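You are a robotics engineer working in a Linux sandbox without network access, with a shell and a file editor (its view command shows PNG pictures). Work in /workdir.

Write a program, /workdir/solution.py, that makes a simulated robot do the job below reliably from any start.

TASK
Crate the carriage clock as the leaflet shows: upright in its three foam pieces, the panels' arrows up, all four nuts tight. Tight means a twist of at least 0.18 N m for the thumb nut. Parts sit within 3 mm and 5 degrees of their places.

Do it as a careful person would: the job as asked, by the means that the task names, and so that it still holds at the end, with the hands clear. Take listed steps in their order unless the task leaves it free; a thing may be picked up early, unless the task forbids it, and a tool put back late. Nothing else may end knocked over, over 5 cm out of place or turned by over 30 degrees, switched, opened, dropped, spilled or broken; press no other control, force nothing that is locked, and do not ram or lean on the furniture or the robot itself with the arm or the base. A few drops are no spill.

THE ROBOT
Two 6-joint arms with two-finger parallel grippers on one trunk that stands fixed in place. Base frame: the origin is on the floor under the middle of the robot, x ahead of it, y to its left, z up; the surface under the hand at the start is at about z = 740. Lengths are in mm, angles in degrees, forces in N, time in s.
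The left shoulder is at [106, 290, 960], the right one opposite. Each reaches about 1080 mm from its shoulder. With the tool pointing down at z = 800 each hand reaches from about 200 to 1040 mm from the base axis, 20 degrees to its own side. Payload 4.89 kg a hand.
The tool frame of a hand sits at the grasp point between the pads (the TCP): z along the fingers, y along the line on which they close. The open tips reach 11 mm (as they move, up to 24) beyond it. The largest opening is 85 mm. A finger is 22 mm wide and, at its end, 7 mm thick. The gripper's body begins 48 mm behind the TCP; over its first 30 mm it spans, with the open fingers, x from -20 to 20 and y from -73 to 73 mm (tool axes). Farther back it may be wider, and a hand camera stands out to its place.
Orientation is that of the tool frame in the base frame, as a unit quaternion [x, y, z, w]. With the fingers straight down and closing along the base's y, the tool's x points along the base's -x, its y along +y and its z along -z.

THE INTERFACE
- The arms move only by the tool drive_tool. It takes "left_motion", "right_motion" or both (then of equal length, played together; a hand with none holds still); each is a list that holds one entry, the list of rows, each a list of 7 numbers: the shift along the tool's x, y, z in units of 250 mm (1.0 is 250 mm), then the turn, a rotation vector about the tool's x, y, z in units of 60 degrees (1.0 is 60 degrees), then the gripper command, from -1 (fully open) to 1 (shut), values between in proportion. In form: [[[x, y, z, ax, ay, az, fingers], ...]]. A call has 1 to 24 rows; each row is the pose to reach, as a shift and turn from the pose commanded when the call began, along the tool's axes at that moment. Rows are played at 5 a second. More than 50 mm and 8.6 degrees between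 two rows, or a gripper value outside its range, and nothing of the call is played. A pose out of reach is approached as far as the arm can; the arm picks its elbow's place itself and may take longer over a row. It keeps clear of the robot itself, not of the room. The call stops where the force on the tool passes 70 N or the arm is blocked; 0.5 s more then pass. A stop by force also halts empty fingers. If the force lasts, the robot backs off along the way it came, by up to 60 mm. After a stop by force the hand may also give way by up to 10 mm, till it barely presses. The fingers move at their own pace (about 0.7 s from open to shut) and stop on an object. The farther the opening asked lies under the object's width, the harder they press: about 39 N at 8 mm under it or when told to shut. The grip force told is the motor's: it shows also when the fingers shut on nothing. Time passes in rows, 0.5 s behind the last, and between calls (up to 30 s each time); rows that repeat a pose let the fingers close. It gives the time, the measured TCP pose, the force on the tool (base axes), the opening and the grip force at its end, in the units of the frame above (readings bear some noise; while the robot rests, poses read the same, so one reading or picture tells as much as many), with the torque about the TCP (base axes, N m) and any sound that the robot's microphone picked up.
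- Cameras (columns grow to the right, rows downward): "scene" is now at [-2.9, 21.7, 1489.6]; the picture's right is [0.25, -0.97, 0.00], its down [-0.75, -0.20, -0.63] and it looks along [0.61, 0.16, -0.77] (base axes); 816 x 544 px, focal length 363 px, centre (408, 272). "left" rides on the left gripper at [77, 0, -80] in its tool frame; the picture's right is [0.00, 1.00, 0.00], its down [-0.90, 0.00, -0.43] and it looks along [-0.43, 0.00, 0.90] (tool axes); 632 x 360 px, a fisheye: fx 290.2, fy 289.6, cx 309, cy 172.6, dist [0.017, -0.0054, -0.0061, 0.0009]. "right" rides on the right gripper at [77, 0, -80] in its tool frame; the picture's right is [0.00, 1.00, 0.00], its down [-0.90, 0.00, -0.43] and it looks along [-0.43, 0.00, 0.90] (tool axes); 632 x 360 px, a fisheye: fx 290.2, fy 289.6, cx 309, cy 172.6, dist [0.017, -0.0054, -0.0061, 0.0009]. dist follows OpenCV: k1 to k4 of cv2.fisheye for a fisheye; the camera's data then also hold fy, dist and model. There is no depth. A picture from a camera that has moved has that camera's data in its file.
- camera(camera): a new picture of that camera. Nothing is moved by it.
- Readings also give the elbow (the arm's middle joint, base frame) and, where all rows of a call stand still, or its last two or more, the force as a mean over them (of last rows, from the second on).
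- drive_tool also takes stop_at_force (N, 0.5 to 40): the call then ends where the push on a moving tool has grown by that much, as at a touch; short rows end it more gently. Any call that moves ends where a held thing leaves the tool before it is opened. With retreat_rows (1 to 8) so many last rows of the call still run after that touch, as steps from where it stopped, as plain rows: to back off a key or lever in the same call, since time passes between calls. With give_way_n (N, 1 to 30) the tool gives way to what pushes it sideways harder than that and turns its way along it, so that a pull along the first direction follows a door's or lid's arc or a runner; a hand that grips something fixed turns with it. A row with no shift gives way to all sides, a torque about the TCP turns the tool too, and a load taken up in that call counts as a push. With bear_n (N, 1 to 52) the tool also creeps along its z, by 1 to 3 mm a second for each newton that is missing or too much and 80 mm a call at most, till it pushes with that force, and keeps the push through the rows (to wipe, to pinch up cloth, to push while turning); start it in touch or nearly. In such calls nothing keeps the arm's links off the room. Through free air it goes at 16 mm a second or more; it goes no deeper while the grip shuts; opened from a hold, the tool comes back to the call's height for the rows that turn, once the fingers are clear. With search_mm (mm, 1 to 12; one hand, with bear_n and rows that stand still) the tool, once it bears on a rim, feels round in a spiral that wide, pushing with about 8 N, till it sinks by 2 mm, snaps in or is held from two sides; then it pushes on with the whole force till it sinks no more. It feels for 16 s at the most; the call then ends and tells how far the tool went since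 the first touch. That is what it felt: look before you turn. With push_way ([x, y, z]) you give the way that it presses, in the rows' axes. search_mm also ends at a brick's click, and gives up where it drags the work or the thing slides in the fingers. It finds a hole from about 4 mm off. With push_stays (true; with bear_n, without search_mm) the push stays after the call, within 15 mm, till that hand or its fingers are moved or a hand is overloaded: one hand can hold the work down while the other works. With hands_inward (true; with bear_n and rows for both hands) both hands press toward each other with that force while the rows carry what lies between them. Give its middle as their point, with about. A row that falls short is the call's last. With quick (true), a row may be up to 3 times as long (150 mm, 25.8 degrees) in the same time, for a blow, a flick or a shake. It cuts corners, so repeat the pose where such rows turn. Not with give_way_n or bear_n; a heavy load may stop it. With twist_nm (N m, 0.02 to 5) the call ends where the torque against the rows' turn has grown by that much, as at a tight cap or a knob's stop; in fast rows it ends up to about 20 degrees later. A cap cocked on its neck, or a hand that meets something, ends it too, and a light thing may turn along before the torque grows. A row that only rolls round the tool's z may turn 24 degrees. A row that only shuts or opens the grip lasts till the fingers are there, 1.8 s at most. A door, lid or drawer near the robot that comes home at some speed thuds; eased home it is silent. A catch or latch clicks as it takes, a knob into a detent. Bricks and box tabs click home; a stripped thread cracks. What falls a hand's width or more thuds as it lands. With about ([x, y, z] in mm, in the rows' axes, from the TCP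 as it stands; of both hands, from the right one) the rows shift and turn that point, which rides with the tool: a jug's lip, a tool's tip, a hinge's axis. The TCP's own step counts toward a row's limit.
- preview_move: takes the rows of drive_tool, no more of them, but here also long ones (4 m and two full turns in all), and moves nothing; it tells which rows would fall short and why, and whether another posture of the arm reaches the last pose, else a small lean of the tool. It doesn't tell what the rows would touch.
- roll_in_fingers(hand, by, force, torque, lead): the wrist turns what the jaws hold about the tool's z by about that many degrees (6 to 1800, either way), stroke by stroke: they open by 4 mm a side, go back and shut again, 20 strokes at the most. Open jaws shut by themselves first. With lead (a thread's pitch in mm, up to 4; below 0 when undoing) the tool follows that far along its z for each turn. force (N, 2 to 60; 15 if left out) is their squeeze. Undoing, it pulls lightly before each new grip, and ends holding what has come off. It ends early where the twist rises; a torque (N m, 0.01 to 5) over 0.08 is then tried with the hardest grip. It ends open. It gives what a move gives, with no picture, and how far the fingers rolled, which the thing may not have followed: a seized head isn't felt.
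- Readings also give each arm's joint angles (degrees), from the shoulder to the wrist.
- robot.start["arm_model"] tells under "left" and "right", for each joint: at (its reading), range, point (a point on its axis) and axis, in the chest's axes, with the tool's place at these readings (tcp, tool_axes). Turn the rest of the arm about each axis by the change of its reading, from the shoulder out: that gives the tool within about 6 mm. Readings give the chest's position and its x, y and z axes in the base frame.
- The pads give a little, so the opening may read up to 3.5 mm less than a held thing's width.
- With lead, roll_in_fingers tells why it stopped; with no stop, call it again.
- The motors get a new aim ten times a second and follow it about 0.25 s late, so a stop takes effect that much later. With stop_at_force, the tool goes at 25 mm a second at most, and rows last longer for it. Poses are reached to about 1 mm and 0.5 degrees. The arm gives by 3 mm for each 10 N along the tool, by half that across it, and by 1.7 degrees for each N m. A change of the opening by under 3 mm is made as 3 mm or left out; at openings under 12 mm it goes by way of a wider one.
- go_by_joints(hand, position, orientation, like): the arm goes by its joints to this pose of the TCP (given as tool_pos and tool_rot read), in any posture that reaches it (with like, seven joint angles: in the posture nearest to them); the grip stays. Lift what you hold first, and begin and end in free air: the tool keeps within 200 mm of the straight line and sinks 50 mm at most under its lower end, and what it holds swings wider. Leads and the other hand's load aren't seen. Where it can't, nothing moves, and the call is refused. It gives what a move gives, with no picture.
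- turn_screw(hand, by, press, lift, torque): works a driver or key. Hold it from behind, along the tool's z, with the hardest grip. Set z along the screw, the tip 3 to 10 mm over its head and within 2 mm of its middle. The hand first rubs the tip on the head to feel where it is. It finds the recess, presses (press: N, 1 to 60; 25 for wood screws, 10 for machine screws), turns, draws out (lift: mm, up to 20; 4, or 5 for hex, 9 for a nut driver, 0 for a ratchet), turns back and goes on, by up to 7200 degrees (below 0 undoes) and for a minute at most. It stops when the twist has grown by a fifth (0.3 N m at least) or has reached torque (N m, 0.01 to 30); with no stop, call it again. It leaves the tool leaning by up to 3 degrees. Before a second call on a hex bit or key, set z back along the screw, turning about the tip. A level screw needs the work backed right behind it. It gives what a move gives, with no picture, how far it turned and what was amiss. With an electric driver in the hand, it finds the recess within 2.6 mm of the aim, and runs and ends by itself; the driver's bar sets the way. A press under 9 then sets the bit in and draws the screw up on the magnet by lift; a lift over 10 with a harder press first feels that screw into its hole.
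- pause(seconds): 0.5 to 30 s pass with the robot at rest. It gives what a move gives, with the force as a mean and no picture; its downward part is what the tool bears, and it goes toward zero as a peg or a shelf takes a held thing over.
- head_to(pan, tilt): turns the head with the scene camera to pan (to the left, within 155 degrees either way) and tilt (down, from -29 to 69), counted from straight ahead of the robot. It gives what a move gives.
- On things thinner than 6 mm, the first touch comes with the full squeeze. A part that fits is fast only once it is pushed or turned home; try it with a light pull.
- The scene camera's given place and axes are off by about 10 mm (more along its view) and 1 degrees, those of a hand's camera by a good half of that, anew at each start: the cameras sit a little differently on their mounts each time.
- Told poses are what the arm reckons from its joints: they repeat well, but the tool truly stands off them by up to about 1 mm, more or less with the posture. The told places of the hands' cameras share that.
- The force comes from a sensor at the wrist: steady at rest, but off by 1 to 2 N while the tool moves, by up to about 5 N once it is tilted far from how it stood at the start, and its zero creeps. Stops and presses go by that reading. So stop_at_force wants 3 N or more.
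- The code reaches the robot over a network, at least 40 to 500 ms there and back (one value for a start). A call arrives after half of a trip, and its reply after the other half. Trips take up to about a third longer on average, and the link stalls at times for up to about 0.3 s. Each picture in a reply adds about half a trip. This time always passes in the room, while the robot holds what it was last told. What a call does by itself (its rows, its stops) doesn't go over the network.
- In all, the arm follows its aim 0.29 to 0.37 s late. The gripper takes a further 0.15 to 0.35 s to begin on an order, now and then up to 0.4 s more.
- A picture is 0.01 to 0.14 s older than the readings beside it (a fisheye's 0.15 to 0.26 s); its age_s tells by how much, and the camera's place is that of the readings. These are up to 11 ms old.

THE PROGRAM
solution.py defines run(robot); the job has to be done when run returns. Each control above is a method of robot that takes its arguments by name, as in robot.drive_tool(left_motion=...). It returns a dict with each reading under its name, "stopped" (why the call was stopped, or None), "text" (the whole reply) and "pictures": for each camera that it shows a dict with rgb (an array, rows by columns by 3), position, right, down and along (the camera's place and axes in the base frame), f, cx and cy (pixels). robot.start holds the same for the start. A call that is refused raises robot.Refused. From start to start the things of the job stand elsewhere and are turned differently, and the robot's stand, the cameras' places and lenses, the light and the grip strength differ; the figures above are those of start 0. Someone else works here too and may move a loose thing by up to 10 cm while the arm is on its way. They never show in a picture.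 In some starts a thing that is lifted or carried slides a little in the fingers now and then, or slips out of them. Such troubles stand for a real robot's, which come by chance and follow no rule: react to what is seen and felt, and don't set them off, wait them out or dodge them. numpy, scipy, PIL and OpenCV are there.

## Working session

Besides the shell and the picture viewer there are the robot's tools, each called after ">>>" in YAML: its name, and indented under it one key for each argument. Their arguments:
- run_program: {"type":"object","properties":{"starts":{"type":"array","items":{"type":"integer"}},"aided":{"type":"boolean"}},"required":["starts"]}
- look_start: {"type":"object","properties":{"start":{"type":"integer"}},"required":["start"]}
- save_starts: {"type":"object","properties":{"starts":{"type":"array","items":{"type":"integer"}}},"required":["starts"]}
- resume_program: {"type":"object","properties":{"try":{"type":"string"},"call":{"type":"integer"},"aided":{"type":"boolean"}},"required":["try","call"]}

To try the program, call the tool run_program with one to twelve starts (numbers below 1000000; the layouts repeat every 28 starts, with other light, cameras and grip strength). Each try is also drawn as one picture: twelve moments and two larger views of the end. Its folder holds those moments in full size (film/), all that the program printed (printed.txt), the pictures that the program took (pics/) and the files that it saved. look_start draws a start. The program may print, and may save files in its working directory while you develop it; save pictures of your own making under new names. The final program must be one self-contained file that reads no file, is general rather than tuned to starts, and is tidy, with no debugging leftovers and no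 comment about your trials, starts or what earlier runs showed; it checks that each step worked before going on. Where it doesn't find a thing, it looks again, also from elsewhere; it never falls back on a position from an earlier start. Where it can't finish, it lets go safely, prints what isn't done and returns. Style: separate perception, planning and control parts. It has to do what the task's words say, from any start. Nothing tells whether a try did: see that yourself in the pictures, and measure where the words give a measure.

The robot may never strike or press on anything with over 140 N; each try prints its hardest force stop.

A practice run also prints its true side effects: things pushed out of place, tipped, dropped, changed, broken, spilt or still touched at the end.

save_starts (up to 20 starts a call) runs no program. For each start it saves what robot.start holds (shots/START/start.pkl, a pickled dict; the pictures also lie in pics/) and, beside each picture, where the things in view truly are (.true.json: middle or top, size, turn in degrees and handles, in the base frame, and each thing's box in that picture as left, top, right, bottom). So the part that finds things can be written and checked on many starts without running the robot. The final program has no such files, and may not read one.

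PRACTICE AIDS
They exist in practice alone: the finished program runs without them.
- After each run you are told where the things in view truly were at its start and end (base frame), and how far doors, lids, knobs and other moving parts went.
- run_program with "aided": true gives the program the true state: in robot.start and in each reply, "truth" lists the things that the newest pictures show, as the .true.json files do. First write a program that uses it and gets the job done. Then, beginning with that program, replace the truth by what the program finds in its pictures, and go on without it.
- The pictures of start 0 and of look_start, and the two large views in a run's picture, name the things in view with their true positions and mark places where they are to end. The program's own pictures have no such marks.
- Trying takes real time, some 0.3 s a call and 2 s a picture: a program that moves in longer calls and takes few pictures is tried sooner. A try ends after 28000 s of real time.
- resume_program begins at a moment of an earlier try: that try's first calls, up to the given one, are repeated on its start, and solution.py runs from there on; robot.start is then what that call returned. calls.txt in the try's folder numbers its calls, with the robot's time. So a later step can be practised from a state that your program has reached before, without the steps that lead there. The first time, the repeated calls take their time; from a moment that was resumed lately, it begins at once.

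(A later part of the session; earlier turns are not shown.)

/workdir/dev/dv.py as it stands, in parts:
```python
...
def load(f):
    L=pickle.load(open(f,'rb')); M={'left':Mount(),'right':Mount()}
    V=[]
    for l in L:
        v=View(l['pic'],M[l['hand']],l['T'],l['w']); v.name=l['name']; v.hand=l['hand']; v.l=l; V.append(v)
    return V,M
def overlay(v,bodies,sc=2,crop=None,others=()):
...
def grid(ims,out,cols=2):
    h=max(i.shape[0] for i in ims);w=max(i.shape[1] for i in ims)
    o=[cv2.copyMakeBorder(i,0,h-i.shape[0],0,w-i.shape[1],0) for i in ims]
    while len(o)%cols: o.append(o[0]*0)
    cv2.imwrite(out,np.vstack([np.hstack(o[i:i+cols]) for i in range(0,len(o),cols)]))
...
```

>>> run_program:
  starts: [24,25,26,27,28,29,30,31,32,34,35,36]
  aided: true

```text
start 24: the program ran to its end; ended at 26 s after 28 calls; force stops 0; side effects: none; picture: runs/011_start24/film.png
truly, at the start (base frame, mm): crate base middle [577.0, 0.0, 826.0], turned -87.0 degrees; foam cradle middle [486.0, 184.0, 757.0], turned -97.0 degrees; foam collar middle [711.0, 341.0, 767.0], turned -143.0 degrees; foam pad middle [532.0, 382.0, 750.0], turned 10.0 degrees; carriage clock middle [635.0, 201.0, 778.0], turned -85.0 degrees; corner post middle [534.0, -269.0, 803.0], turned -56.0 degrees; side panel middle [416.0, -419.0, 800.0], turned -91.0 degrees; corner post middle [476.0, -263.0, 803.0], turned 15.0 degrees; side panel middle [456.0, -419.0, 800.0], turned -91.0 degrees; corner post middle [399.0, -269.0, 795.0], turned 90.0 degrees; side panel middle [496.0, -419.0, 800.0], turned -91.0 degrees; corner post middle [528.0, -185.0, 803.0], turned 176.0 degrees; side panel middle [536.0, -420.0, 800.0], turned -91.0 degrees; crate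 top middle [739.0, -377.0, 750.0], turned -87.0 degrees; clamp bar middle [585.0, -203.0, 746.0], turned -88.0 degrees; clamp bar middle [638.0, -190.0, 746.0], turned -90.0 degrees
truly, at the end (base frame, mm): crate base middle [577.0, 0.0, 826.0], turned -87.0 degrees; foam cradle middle [486.0, 184.0, 757.0], turned -97.0 degrees; foam collar middle [711.0, 341.0, 767.0], turned -143.0 degrees; foam pad middle [532.0, 382.0, 750.0], turned 10.0 degrees; carriage clock middle [635.0, 201.0, 778.0], turned -85.0 degrees; corner post middle [534.0, -269.0, 803.0], turned -56.0 degrees; side panel middle [416.0, -419.0, 800.0], turned -91.0 degrees; corner post middle [476.0, -263.0, 803.0], turned 15.0 degrees; side panel middle [456.0, -419.0, 800.0], turned -91.0 degrees; corner post middle [399.0, -269.0, 795.0], turned 90.0 degrees; side panel middle [496.0, -419.0, 800.0], turned -91.0 degrees; corner post middle [528.0, -185.0, 803.0], turned 176.0 degrees; side panel middle [536.0, -420.0, 800.0], turned -91.0 degrees; crate top middle [739.0, -377.0, 750.0], turned -87.0 degrees; clamp bar middle [585.0, -203.0, 746.0], turned -88.0 degrees; clamp bar middle [638.0, -190.0, 746.0], turned -90.0 degrees

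start 25: the program ran to its end; ended at 42 s after 35 calls; force stops 0; side effects: none; picture: runs/011_start25/film.png
truly, at the start (base frame, mm): crate base middle [569.0, 173.0, 826.0], turned -95.0 degrees; foam cradle middle [476.0, 346.0, 757.0], turned -92.0 degrees; foam collar middle [711.0, 547.0, 767.0], turned -136.0 degrees; foam pad middle [515.0, 538.0, 750.0], turned 153.0 degrees; carriage clock middle [605.0, 346.0, 778.0], turned 47.0 degrees; corner post middle [398.0, -75.0, 795.0], turned -171.0 degrees; side panel middle [442.0, -237.0, 800.0], turned -91.0 degrees; corner post middle [472.0, 9.0, 803.0], turned -161.0 degrees; side panel middle [482.0, -238.0, 800.0], turned -91.0 degrees; corner post middle [537.0, -123.0, 795.0], turned -171.0 degrees; side panel middle [522.0, -239.0, 800.0], turned -91.0 degrees; corner post middle [561.0, 38.0, 777.0], turned 166.0 degrees; side panel middle [562.0, -239.0, 800.0], turned -91.0 degrees; crate top middle [759.0, -213.0, 750.0], turned -92.0 degrees; clamp bar middle [585.0, -35.0, 746.0], turned -93.0 degrees; clamp bar middle [638.0, -69.0, 746.0], turned -91.0 degrees
truly, at the end (base frame, mm): crate base middle [569.0, 173.0, 826.0], turned -95.0 degrees; foam cradle middle [476.0, 346.0, 757.0], turned -92.0 degrees; foam collar middle [711.0, 547.0, 767.0], turned -136.0 degrees; foam pad middle [515.0, 538.0, 750.0], turned 153.0 degrees; carriage clock middle [605.0, 346.0, 778.0], turned 47.0 degrees; corner post middle [398.0, -75.0, 795.0], turned -171.0 degrees; side panel middle [442.0, -237.0, 800.0], turned -91.0 degrees; corner post middle [472.0, 9.0, 803.0], turned -161.0 degrees; side panel middle [482.0, -238.0, 800.0], turned -91.0 degrees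; corner post middle [537.0, -123.0, 795.0], turned -171.0 degrees; side panel middle [522.0, -239.0, 800.0], turned -91.0 degrees; corner post middle [561.0, 38.0, 777.0], turned 166.0 degrees; side panel middle [562.0, -239.0, 800.0], turned -91.0 degrees; crate top middle [759.0, -213.0, 750.0], turned -92.0 degrees; clamp bar middle [585.0, -35.0, 746.0], turned -93.0 degrees; clamp bar middle [638.0, -69.0, 746.0], turned -91.0 degrees

start 26: the program ran to its end; ended at 40 s after 35 calls; force stops 0; side effects: none; picture: runs/011_start26/film.png
truly, at the start (base frame, mm): crate base middle [575.0, 145.0, 826.0], turned -90.0 degrees; foam cradle middle [498.0, 355.0, 757.0], turned -86.0 degrees; foam collar middle [721.0, 518.0, 767.0], turned -128.0 degrees; foam pad middle [497.0, 517.0, 750.0], turned -106.0 degrees; carriage clock middle [642.0, 336.0, 778.0], turned 171.0 degrees; corner post middle [460.0, -28.0, 803.0], turned -10.0 degrees; side panel middle [449.0, -218.0, 800.0], turned -92.0 degrees; corner post middle [439.0, 119.0, 795.0], turned -39.0 degrees; side panel middle [489.0, -219.0, 800.0], turned -92.0 degrees; corner post middle [510.0, -94.0, 803.0], turned 89.0 degrees; side panel middle [529.0, -220.0, 800.0], turned -92.0 degrees; corner post middle [591.0, 6.0, 767.0], turned -17.0 degrees; side panel middle [569.0, -222.0, 800.0], turned -92.0 degrees; crate top middle [764.0, -203.0, 750.0], turned -98.0 degrees; clamp bar middle [580.0, -40.0, 746.0], turned -90.0 degrees; clamp bar middle [635.0, -83.0, 746.0], turned -94.0 degrees
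truly, at the end (base frame, mm): crate base middle [575.0, 145.0, 826.0], turned -90.0 degrees; foam cradle middle [498.0, 355.0, 757.0], turned -86.0 degrees; foam collar middle [721.0, 518.0, 767.0], turned -128.0 degrees; foam pad middle [497.0, 517.0, 750.0], turned -106.0 degrees; carriage clock middle [642.0, 336.0, 778.0], turned 171.0 degrees; corner post middle [460.0, -28.0, 803.0], turned -10.0 degrees; side panel middle [449.0, -218.0, 800.0], turned -92.0 degrees; corner post middle [439.0, 119.0, 795.0], turned -39.0 degrees; side panel middle [489.0, -219.0, 800.0], turned -92.0 degrees; corner post middle [510.0, -94.0, 803.0], turned 89.0 degrees; side panel middle [529.0, -220.0, 800.0], turned -92.0 degrees; corner post middle [591.0, 6.0, 767.0], turned -17.0 degrees; side panel middle [569.0, -222.0, 800.0], turned -92.0 degrees; crate top middle [764.0, -203.0, 750.0], turned -98.0 degrees; clamp bar middle [580.0, -40.0, 746.0], turned -90.0 degrees; clamp bar middle [635.0, -83.0, 746.0], turned -94.0 degrees

start 27: the program ran to its end; ended at 28 s after 28 calls; force stops 0; side effects: none; picture: runs/011_start27/film.png
truly, at the start (base frame, mm): crate base middle [525.0, 195.0, 826.0], turned -90.0 degrees; foam cradle middle [444.0, 383.0, 757.0], turned -97.0 degrees; foam collar middle [702.0, 556.0, 767.0], turned 139.0 degrees; foam pad middle [417.0, 600.0, 750.0], turned 56.0 degrees; carriage clock middle [583.0, 334.0, 778.0], turned 92.0 degrees; corner post middle [350.0, -30.0, 795.0], turned -97.0 degrees; side panel middle [364.0, -215.0, 800.0], turned -92.0 degrees; corner post middle [405.0, 63.0, 795.0], turned -67.0 degrees; side panel middle [404.0, -217.0, 800.0], turned -92.0 degrees;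 corner post middle [472.0, -48.0, 803.0], turned 90.0 degrees; side panel middle [444.0, -218.0, 800.0], turned -92.0 degrees; corner post middle [581.0, -162.0, 795.0], turned 64.0 degrees; side panel middle [484.0, -220.0, 800.0], turned -92.0 degrees; crate top middle [727.0, -161.0, 750.0], turned 109.0 degrees; clamp bar middle [537.0, 8.0, 746.0], turned -94.0 degrees; clamp bar middle [591.0, -7.0, 746.0], turned -90.0 degrees
truly, at the end (base frame, mm): crate base middle [525.0, 195.0, 826.0], turned -90.0 degrees; foam cradle middle [444.0, 383.0, 757.0], turned -97.0 degrees; foam collar middle [702.0, 556.0, 767.0], turned 139.0 degrees; foam pad middle [417.0, 600.0, 750.0], turned 56.0 degrees; carriage clock middle [583.0, 334.0, 778.0], turned 92.0 degrees; corner post middle [350.0, -30.0, 795.0], turned -97.0 degrees; side panel middle [364.0, -215.0, 800.0], turned -92.0 degrees; corner post middle [405.0, 63.0, 795.0], turned -67.0 degrees; side panel middle [404.0, -217.0, 800.0], turned -92.0 degrees; corner post middle [472.0, -48.0, 803.0], turned 90.0 degrees; side panel middle [444.0, -218.0, 800.0], turned -92.0 degrees; corner post middle [581.0, -162.0, 795.0], turned 64.0 degrees; side panel middle [484.0, -220.0, 800.0], turned -92.0 degrees; crate top middle [727.0, -161.0, 750.0], turned 109.0 degrees; clamp bar middle [537.0, 8.0, 746.0], turned -94.0 degrees; clamp bar middle [591.0, -7.0, 746.0], turned -90.0 degrees

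start 28: the program ran to its end; ended at 39 s after 35 calls; force stops 0; side effects: none; picture: runs/011_start28/film.png
truly, at the start (base frame, mm): crate base middle [577.0, 220.0, 826.0], turned -92.0 degrees; foam cradle middle [486.0, 394.0, 757.0], turned -82.0 degrees; foam collar middle [750.0, 567.0, 767.0], turned 26.0 degrees; foam pad middle [468.0, 590.0, 750.0], turned -173.0 degrees; carriage clock middle [607.0, 412.0, 778.0], turned 23.0 degrees; corner post middle [495.0, -124.0, 769.0], turned 8.0 degrees; side panel middle [424.0, -211.0, 800.0], turned -98.0 degrees; corner post middle [405.0, -45.0, 795.0], turned 71.0 degrees; side panel middle [463.0, -217.0, 800.0], turned -98.0 degrees; corner post middle [411.0, 76.0, 795.0], turned -179.0 degrees; side panel middle [505.0, -238.0, 800.0], turned -98.0 degrees; corner post middle [404.0, 125.0, 795.0], turned 47.0 degrees; side panel middle [543.0, -229.0, 800.0], turned -98.0 degrees; crate top middle [763.0, -153.0, 750.0], turned 86.0 degrees; clamp bar middle [589.0, -14.0, 746.0], turned -87.0 degrees; clamp bar middle [641.0, -5.0, 746.0], turned -90.0 degrees
truly, at the end (base frame, mm): crate base middle [577.0, 220.0, 826.0], turned -92.0 degrees; foam cradle middle [486.0, 394.0, 757.0], turned -82.0 degrees; foam collar middle [750.0, 567.0, 767.0], turned 26.0 degrees; foam pad middle [468.0, 590.0, 750.0], turned -173.0 degrees; carriage clock middle [607.0, 412.0, 778.0], turned 23.0 degrees; corner post middle [495.0, -124.0, 769.0], turned 8.0 degrees; side panel middle [424.0, -211.0, 800.0], turned -98.0 degrees; corner post middle [405.0, -45.0, 795.0], turned 71.0 degrees; side panel middle [463.0, -217.0, 800.0], turned -98.0 degrees; corner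 post middle [411.0, 76.0, 795.0], turned -179.0 degrees; side panel middle [505.0, -238.0, 800.0], turned -98.0 degrees; corner post middle [404.0, 125.0, 795.0], turned 47.0 degrees; side panel middle [543.0, -229.0, 800.0], turned -98.0 degrees; crate top middle [763.0, -153.0, 750.0], turned 86.0 degrees; clamp bar middle [589.0, -14.0, 746.0], turned -87.0 degrees; clamp bar middle [641.0, -5.0, 746.0], turned -90.0 degrees

start 29: the program ran to its end; ended at 41 s after 35 calls; force stops 0; side effects: none; picture: runs/011_start29/film.png
truly, at the start (base frame, mm): crate base middle [575.0, 95.0, 826.0], turned -90.0 degrees; foam cradle middle [467.0, 321.0, 757.0], turned -6.0 degrees; foam collar middle [722.0, 471.0, 767.0], turned -30.0 degrees; foam pad middle [481.0, 488.0, 750.0], turned -106.0 degrees; carriage clock middle [621.0, 296.0, 778.0], turned -7.0 degrees; corner post middle [438.0, -110.0, 803.0], turned -83.0 degrees; side panel middle [425.0, -299.0, 800.0], turned -89.0 degrees; corner post middle [447.0, -177.0, 803.0], turned 7.0 degrees; side panel middle [465.0, -298.0, 800.0], turned -89.0 degrees; corner post middle [526.0, -147.0, 803.0], turned -9.0 degrees; side panel middle [505.0, -297.0, 800.0], turned -89.0 degrees; corner post middle [510.0, -30.0, 776.0], turned 1.0 degrees; side panel middle [545.0, -296.0, 800.0], turned -89.0 degrees; crate top middle [696.0, -283.0, 750.0], turned -86.0 degrees; clamp bar middle [580.0, -90.0, 746.0], turned -90.0 degrees; clamp bar middle [638.0, -90.0, 746.0], turned -90.0 degrees
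truly, at the end (base frame, mm): crate base middle [575.0, 95.0, 826.0], turned -90.0 degrees; foam cradle middle [467.0, 321.0, 757.0], turned -6.0 degrees; foam collar middle [722.0, 471.0, 767.0], turned -30.0 degrees; foam pad middle [481.0, 488.0, 750.0], turned -106.0 degrees; carriage clock middle [621.0, 296.0, 778.0], turned -7.0 degrees; corner post middle [438.0, -110.0, 803.0], turned -83.0 degrees; side panel middle [425.0, -299.0, 800.0], turned -89.0 degrees; corner post middle [447.0, -177.0, 803.0], turned 7.0 degrees; side panel middle [465.0, -298.0, 800.0], turned -89.0 degrees; corner post middle [526.0, -147.0, 803.0], turned -9.0 degrees; side panel middle [505.0, -297.0, 800.0], turned -89.0 degrees; corner post middle [510.0, -30.0, 776.0], turned 1.0 degrees; side panel middle [545.0, -296.0, 800.0], turned -89.0 degrees; crate top middle [696.0, -283.0, 750.0], turned -86.0 degrees; clamp bar middle [580.0, -90.0, 746.0], turned -90.0 degrees; clamp bar middle [638.0, -90.0, 746.0], turned -90.0 degrees

start 30: the program ran to its end; ended at 42 s after 35 calls; force stops 0; side effects: none; picture: runs/011_start30/film.png
truly, at the start (base frame, mm): crate base middle [575.0, 45.0, 826.0], turned -90.0 degrees; foam cradle middle [483.0, 258.0, 757.0], turned -92.0 degrees; foam collar middle [678.0, 453.0, 767.0], turned -111.0 degrees; foam pad middle [489.0, 438.0, 750.0], turned -100.0 degrees; carriage clock middle [744.0, 303.0, 778.0], turned -23.0 degrees; corner post middle [399.0, -145.0, 795.0], turned 176.0 degrees; side panel middle [433.0, -336.0, 800.0], turned -95.0 degrees; corner post middle [441.0, -194.0, 803.0], turned 0.0 degrees; side panel middle [473.0, -340.0, 800.0], turned -95.0 degrees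; corner post middle [602.0, -194.0, 767.0], turned -89.0 degrees; side panel middle [513.0, -343.0, 800.0], turned -95.0 degrees; corner post middle [529.0, -73.0, 795.0], turned -176.0 degrees; side panel middle [553.0, -346.0, 800.0], turned -95.0 degrees; crate top middle [706.0, -324.0, 750.0], turned -89.0 degrees; clamp bar middle [580.0, -140.0, 746.0], turned -90.0 degrees; clamp bar middle [638.0, -140.0, 746.0], turned -90.0 degrees
truly, at the end (base frame, mm): crate base middle [575.0, 45.0, 826.0], turned -90.0 degrees; foam cradle middle [483.0, 258.0, 757.0], turned -92.0 degrees; foam collar middle [678.0, 453.0, 767.0], turned -111.0 degrees; foam pad middle [489.0, 438.0, 750.0], turned -100.0 degrees; carriage clock middle [744.0, 303.0, 778.0], turned -23.0 degrees; corner post middle [399.0, -145.0, 795.0], turned 176.0 degrees; side panel middle [433.0, -336.0, 800.0], turned -95.0 degrees; corner post middle [441.0, -194.0, 803.0], turned 0.0 degrees; side panel middle [473.0, -340.0, 800.0], turned -95.0 degrees; corner post middle [602.0, -194.0, 767.0], turned -89.0 degrees; side panel middle [513.0, -343.0, 800.0], turned -95.0 degrees; corner post middle [529.0, -73.0, 795.0], turned -176.0 degrees; side panel middle [553.0, -346.0, 800.0], turned -95.0 degrees; crate top middle [706.0, -324.0, 750.0], turned -89.0 degrees; clamp bar middle [580.0, -140.0, 746.0], turned -90.0 degrees; clamp bar middle [638.0, -140.0, 746.0], turned -90.0 degrees

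start 31: the program ran to its end; ended at 64 s after 43 calls; force stops 0; side effects: none; picture: runs/011_start31/film.png
truly, at the start (base frame, mm): crate base middle [675.0, 145.0, 826.0], turned -90.0 degrees; foam cradle middle [579.0, 382.0, 757.0], turned -5.0 degrees; foam collar middle [752.0, 526.0, 767.0], turned 3.0 degrees; foam pad middle [590.0, 572.0, 750.0], turned -90.0 degrees; carriage clock middle [702.0, 397.0, 778.0], turned 95.0 degrees; corner post middle [523.0, 84.0, 755.0], turned -167.0 degrees; side panel middle [554.0, -246.0, 800.0], turned -108.0 degrees; corner post middle [494.0, -165.0, 755.0], turned 166.0 degrees; side panel middle [588.0, -258.0, 800.0], turned -108.0 degrees; corner post middle [594.0, -80.0, 803.0], turned 22.0 degrees; side panel middle [626.0, -270.0, 800.0], turned -108.0 degrees; corner post middle [597.0, -5.0, 803.0], turned -169.0 degrees; side panel middle [664.0, -283.0, 800.0], turned -108.0 degrees; crate top middle [863.0, -238.0, 750.0], turned 1.0 degrees; clamp bar middle [672.0, -67.0, 746.0], turned -88.0 degrees; clamp bar middle [750.0, -42.0, 746.0], turned -93.0 degrees
truly, at the end (base frame, mm): crate base middle [675.0, 145.0, 826.0], turned -90.0 degrees; foam cradle middle [579.0, 382.0, 757.0], turned -5.0 degrees; foam collar middle [752.0, 526.0, 767.0], turned 3.0 degrees; foam pad middle [590.0, 572.0, 750.0], turned -90.0 degrees; carriage clock middle [702.0, 397.0, 778.0], turned 95.0 degrees; corner post middle [523.0, 84.0, 755.0], turned -167.0 degrees; side panel middle [554.0, -246.0, 800.0], turned -108.0 degrees; corner post middle [494.0, -165.0, 755.0], turned 166.0 degrees; side panel middle [588.0, -258.0, 800.0], turned -108.0 degrees;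 corner post middle [594.0, -80.0, 803.0], turned 22.0 degrees; side panel middle [626.0, -270.0, 800.0], turned -108.0 degrees; corner post middle [597.0, -5.0, 803.0], turned -169.0 degrees; side panel middle [664.0, -283.0, 800.0], turned -108.0 degrees; crate top middle [863.0, -238.0, 750.0], turned 1.0 degrees; clamp bar middle [672.0, -67.0, 746.0], turned -88.0 degrees; clamp bar middle [750.0, -42.0, 746.0], turned -93.0 degrees

start 32: the program ran to its end; ended at 62 s after 43 calls; force stops 0; side effects: none; picture: runs/011_start32/film.png
truly, at the start (base frame, mm): crate base middle [572.0, 204.0, 826.0], turned -89.0 degrees; foam cradle middle [478.0, 389.0, 757.0], turned -93.0 degrees; foam collar middle [696.0, 547.0, 767.0], turned 18.0 degrees; foam pad middle [528.0, 582.0, 750.0], turned 175.0 degrees; carriage clock middle [633.0, 395.0, 778.0], turned 22.0 degrees; corner post middle [450.0, 75.0, 795.0], turned 174.0 degrees; side panel middle [444.0, -221.0, 800.0], turned -96.0 degrees; corner post middle [398.0, -162.0, 755.0], turned -7.0 degrees; side panel middle [484.0, -225.0, 800.0], turned -96.0 degrees; corner post middle [536.0, -138.0, 788.0], turned 159.0 degrees; side panel middle [523.0, -229.0, 800.0], turned -96.0 degrees; corner post middle [508.0, 76.0, 795.0], turned -27.0 degrees; side panel middle [567.0, -237.0, 800.0], turned -96.0 degrees; crate top middle [773.0, -120.0, 750.0], turned -89.0 degrees; clamp bar middle [588.0, -13.0, 746.0], turned -83.0 degrees; clamp bar middle [643.0, 15.0, 746.0], turned -92.0 degrees
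truly, at the end (base frame, mm): crate base middle [572.0, 204.0, 826.0], turned -89.0 degrees; foam cradle middle [478.0, 389.0, 757.0], turned -93.0 degrees; foam collar middle [696.0, 547.0, 767.0], turned 18.0 degrees; foam pad middle [528.0, 582.0, 750.0], turned 175.0 degrees; carriage clock middle [633.0, 395.0, 778.0], turned 22.0 degrees; corner post middle [450.0, 75.0, 795.0], turned 174.0 degrees; side panel middle [444.0, -221.0, 800.0], turned -96.0 degrees; corner post middle [398.0, -162.0, 755.0], turned -7.0 degrees; side panel middle [484.0, -225.0, 800.0], turned -96.0 degrees; corner post middle [536.0, -138.0, 788.0], turned 159.0 degrees; side panel middle [523.0, -229.0, 800.0], turned -96.0 degrees; corner post middle [508.0, 76.0, 795.0], turned -27.0 degrees; side panel middle [567.0, -237.0, 800.0], turned -96.0 degrees; crate top middle [773.0, -120.0, 750.0], turned -89.0 degrees; clamp bar middle [588.0, -13.0, 746.0], turned -83.0 degrees; clamp bar middle [643.0, 15.0, 746.0], turned -92.0 degrees

start 34: the program ran to its end; ended at 44 s after 35 calls; force stops 0; side effects: none; picture: runs/011_start34/film.png
truly, at the start (base frame, mm): crate base middle [725.0, 45.0, 826.0], turned -90.0 degrees; foam cradle middle [722.0, 225.0, 757.0], turned -91.0 degrees; foam collar middle [913.0, 362.0, 767.0], turned 85.0 degrees; foam pad middle [631.0, 384.0, 750.0], turned -90.0 degrees; carriage clock middle [760.0, 479.0, 778.0], turned 18.0 degrees; corner post middle [588.0, 127.0, 795.0], turned -11.0 degrees; side panel middle [591.0, -392.0, 800.0], turned -78.0 degrees; corner post middle [580.0, 57.0, 795.0], turned -166.0 degrees; side panel middle [630.0, -383.0, 800.0], turned -78.0 degrees; corner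 post middle [652.0, -189.0, 803.0], turned 98.0 degrees; side panel middle [669.0, -375.0, 800.0], turned -78.0 degrees; corner post middle [692.0, -69.0, 777.0], turned -90.0 degrees; side panel middle [708.0, -367.0, 800.0], turned -78.0 degrees; crate top middle [855.0, -332.0, 750.0], turned -94.0 degrees; clamp bar middle [730.0, -140.0, 746.0], turned -90.0 degrees; clamp bar middle [788.0, -140.0, 746.0], turned -90.0 degrees
truly, at the end (base frame, mm): crate base middle [725.0, 45.0, 826.0], turned -90.0 degrees; foam cradle middle [722.0, 225.0, 757.0], turned -91.0 degrees; foam collar middle [913.0, 362.0, 767.0], turned 85.0 degrees; foam pad middle [631.0, 384.0, 750.0], turned -90.0 degrees; carriage clock middle [760.0, 479.0, 778.0], turned 18.0 degrees; corner post middle [588.0, 127.0, 795.0], turned -11.0 degrees; side panel middle [591.0, -392.0, 800.0], turned -78.0 degrees; corner post middle [580.0, 57.0, 795.0], turned -166.0 degrees; side panel middle [630.0, -383.0, 800.0], turned -78.0 degrees; corner post middle [652.0, -189.0, 803.0], turned 98.0 degrees; side panel middle [669.0, -375.0, 800.0], turned -78.0 degrees; corner post middle [692.0, -69.0, 777.0], turned -90.0 degrees; side panel middle [708.0, -367.0, 800.0], turned -78.0 degrees; crate top middle [855.0, -332.0, 750.0], turned -94.0 degrees; clamp bar middle [730.0, -140.0, 746.0], turned -90.0 degrees; clamp bar middle [788.0, -140.0, 746.0], turned -90.0 degrees

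start 35: the program ran to its end; ended at 44 s after 35 calls; force stops 0; side effects: none; picture: runs/011_start35/film.png
truly, at the start (base frame, mm): crate base middle [678.0, 4.0, 826.0], turned -92.0 degrees; foam cradle middle [614.0, 199.0, 757.0], turned -97.0 degrees; foam collar middle [795.0, 408.0, 767.0], turned -9.0 degrees; foam pad middle [598.0, 403.0, 750.0], turned 90.0 degrees; carriage clock middle [785.0, 259.0, 778.0], turned -86.0 degrees; corner post middle [539.0, -80.0, 755.0], turned 150.0 degrees; side panel middle [513.0, -368.0, 800.0], turned -90.0 degrees; corner post middle [532.0, -225.0, 803.0], turned 88.0 degrees; side panel middle [553.0, -368.0, 800.0], turned -90.0 degrees; corner post middle [596.0, -190.0, 803.0], turned 131.0 degrees; side panel middle [593.0, -368.0, 800.0], turned -90.0 degrees; corner post middle [635.0, -119.0, 795.0], turned -81.0 degrees; side panel middle [633.0, -367.0, 800.0], turned -90.0 degrees; crate top middle [812.0, -381.0, 750.0], turned -84.0 degrees; clamp bar middle [680.0, -190.0, 746.0], turned -90.0 degrees; clamp bar middle [734.0, -188.0, 746.0], turned -82.0 degrees
truly, at the end (base frame, mm): crate base middle [678.0, 4.0, 826.0], turned -92.0 degrees; foam cradle middle [614.0, 199.0, 757.0], turned -97.0 degrees; foam collar middle [795.0, 408.0, 767.0], turned -9.0 degrees; foam pad middle [598.0, 403.0, 750.0], turned 90.0 degrees; carriage clock middle [785.0, 259.0, 778.0], turned -86.0 degrees; corner post middle [539.0, -80.0, 755.0], turned 150.0 degrees; side panel middle [513.0, -368.0, 800.0], turned -90.0 degrees; corner post middle [532.0, -225.0, 803.0], turned 88.0 degrees; side panel middle [553.0, -368.0, 800.0], turned -90.0 degrees; corner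 post middle [596.0, -190.0, 803.0], turned 131.0 degrees; side panel middle [593.0, -368.0, 800.0], turned -90.0 degrees; corner post middle [635.0, -119.0, 795.0], turned -81.0 degrees; side panel middle [633.0, -367.0, 800.0], turned -90.0 degrees; crate top middle [812.0, -381.0, 750.0], turned -84.0 degrees; clamp bar middle [680.0, -190.0, 746.0], turned -90.0 degrees; clamp bar middle [734.0, -188.0, 746.0], turned -82.0 degrees

start 36: the program ran to its end; ended at 65 s after 43 calls; force stops 0; side effects: none; picture: runs/011_start36/film.png
truly, at the start (base frame, mm): crate base middle [567.0, 6.0, 826.0], turned -87.0 degrees; foam cradle middle [498.0, 221.0, 757.0], turned 122.0 degrees; foam collar middle [673.0, 319.0, 767.0], turned -176.0 degrees; foam pad middle [500.0, 410.0, 750.0], turned 79.0 degrees; carriage clock middle [691.0, 430.0, 778.0], turned 81.0 degrees; corner post middle [619.0, -142.0, 764.0], turned 112.0 degrees; side panel middle [438.0, -387.0, 800.0], turned -109.0 degrees; corner post middle [399.0, -275.0, 795.0], turned -177.0 degrees; side panel middle [476.0, -400.0, 800.0], turned -109.0 degrees; corner post middle [466.0, -262.0, 803.0], turned -94.0 degrees; side panel middle [513.0, -412.0, 800.0], turned -109.0 degrees; corner post middle [586.0, -324.0, 755.0], turned 46.0 degrees; side panel middle [551.0, -425.0, 800.0], turned -109.0 degrees; crate top middle [773.0, -361.0, 750.0], turned -104.0 degrees; clamp bar middle [592.0, -185.0, 746.0], turned -86.0 degrees; clamp bar middle [639.0, -241.0, 746.0], turned -90.0 degrees
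truly, at the end (base frame, mm): crate base middle [567.0, 6.0, 826.0], turned -87.0 degrees; foam cradle middle [498.0, 221.0, 757.0], turned 122.0 degrees; foam collar middle [673.0, 319.0, 767.0], turned -176.0 degrees; foam pad middle [500.0, 410.0, 750.0], turned 79.0 degrees; carriage clock middle [691.0, 430.0, 778.0], turned 81.0 degrees; corner post middle [619.0, -142.0, 764.0], turned 112.0 degrees; side panel middle [438.0, -387.0, 800.0], turned -109.0 degrees; corner post middle [399.0, -275.0, 795.0], turned -177.0 degrees; side panel middle [476.0, -400.0, 800.0], turned -109.0 degrees; corner post middle [466.0, -262.0, 803.0], turned -94.0 degrees; side panel middle [513.0, -412.0, 800.0], turned -109.0 degrees; corner post middle [586.0, -324.0, 755.0], turned 46.0 degrees; side panel middle [551.0, -425.0, 800.0], turned -109.0 degrees; crate top middle [773.0, -361.0, 750.0], turned -104.0 degrees; clamp bar middle [592.0, -185.0, 746.0], turned -86.0 degrees; clamp bar middle [639.0, -241.0, 746.0], turned -90.0 degrees
```

```bash
cd /workdir
cat >> dev/dv.py <<'E'
SURVEYS={int(d.split('start')[1])%28:d for d in sorted(glob.glob('/workdir/runs/005_*'))+sorted(glob.glob('/workdir/runs/01[01]_*'))}
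E
cat > /tmp/s3.py <<'E'
from dv import *
ims=[]
for s in map(int,sys.argv[1:]):
    V,M=load(SURVEYS[s]+'/log.pkl')
    for v in V:
        if v.name=='c0' : v.name='L%d'%s; ims.append(overlay(v,[],1))
grid(ims,'/tmp/a.png',3)
E
dev/py /tmp/s3.py 0 1 2 3 4 6 7 8 14 15 16; cp /tmp/a.png /tmp/b.png; dev/py /tmp/s3.py 19 21 23 25 26
```

```text
(no output)
```

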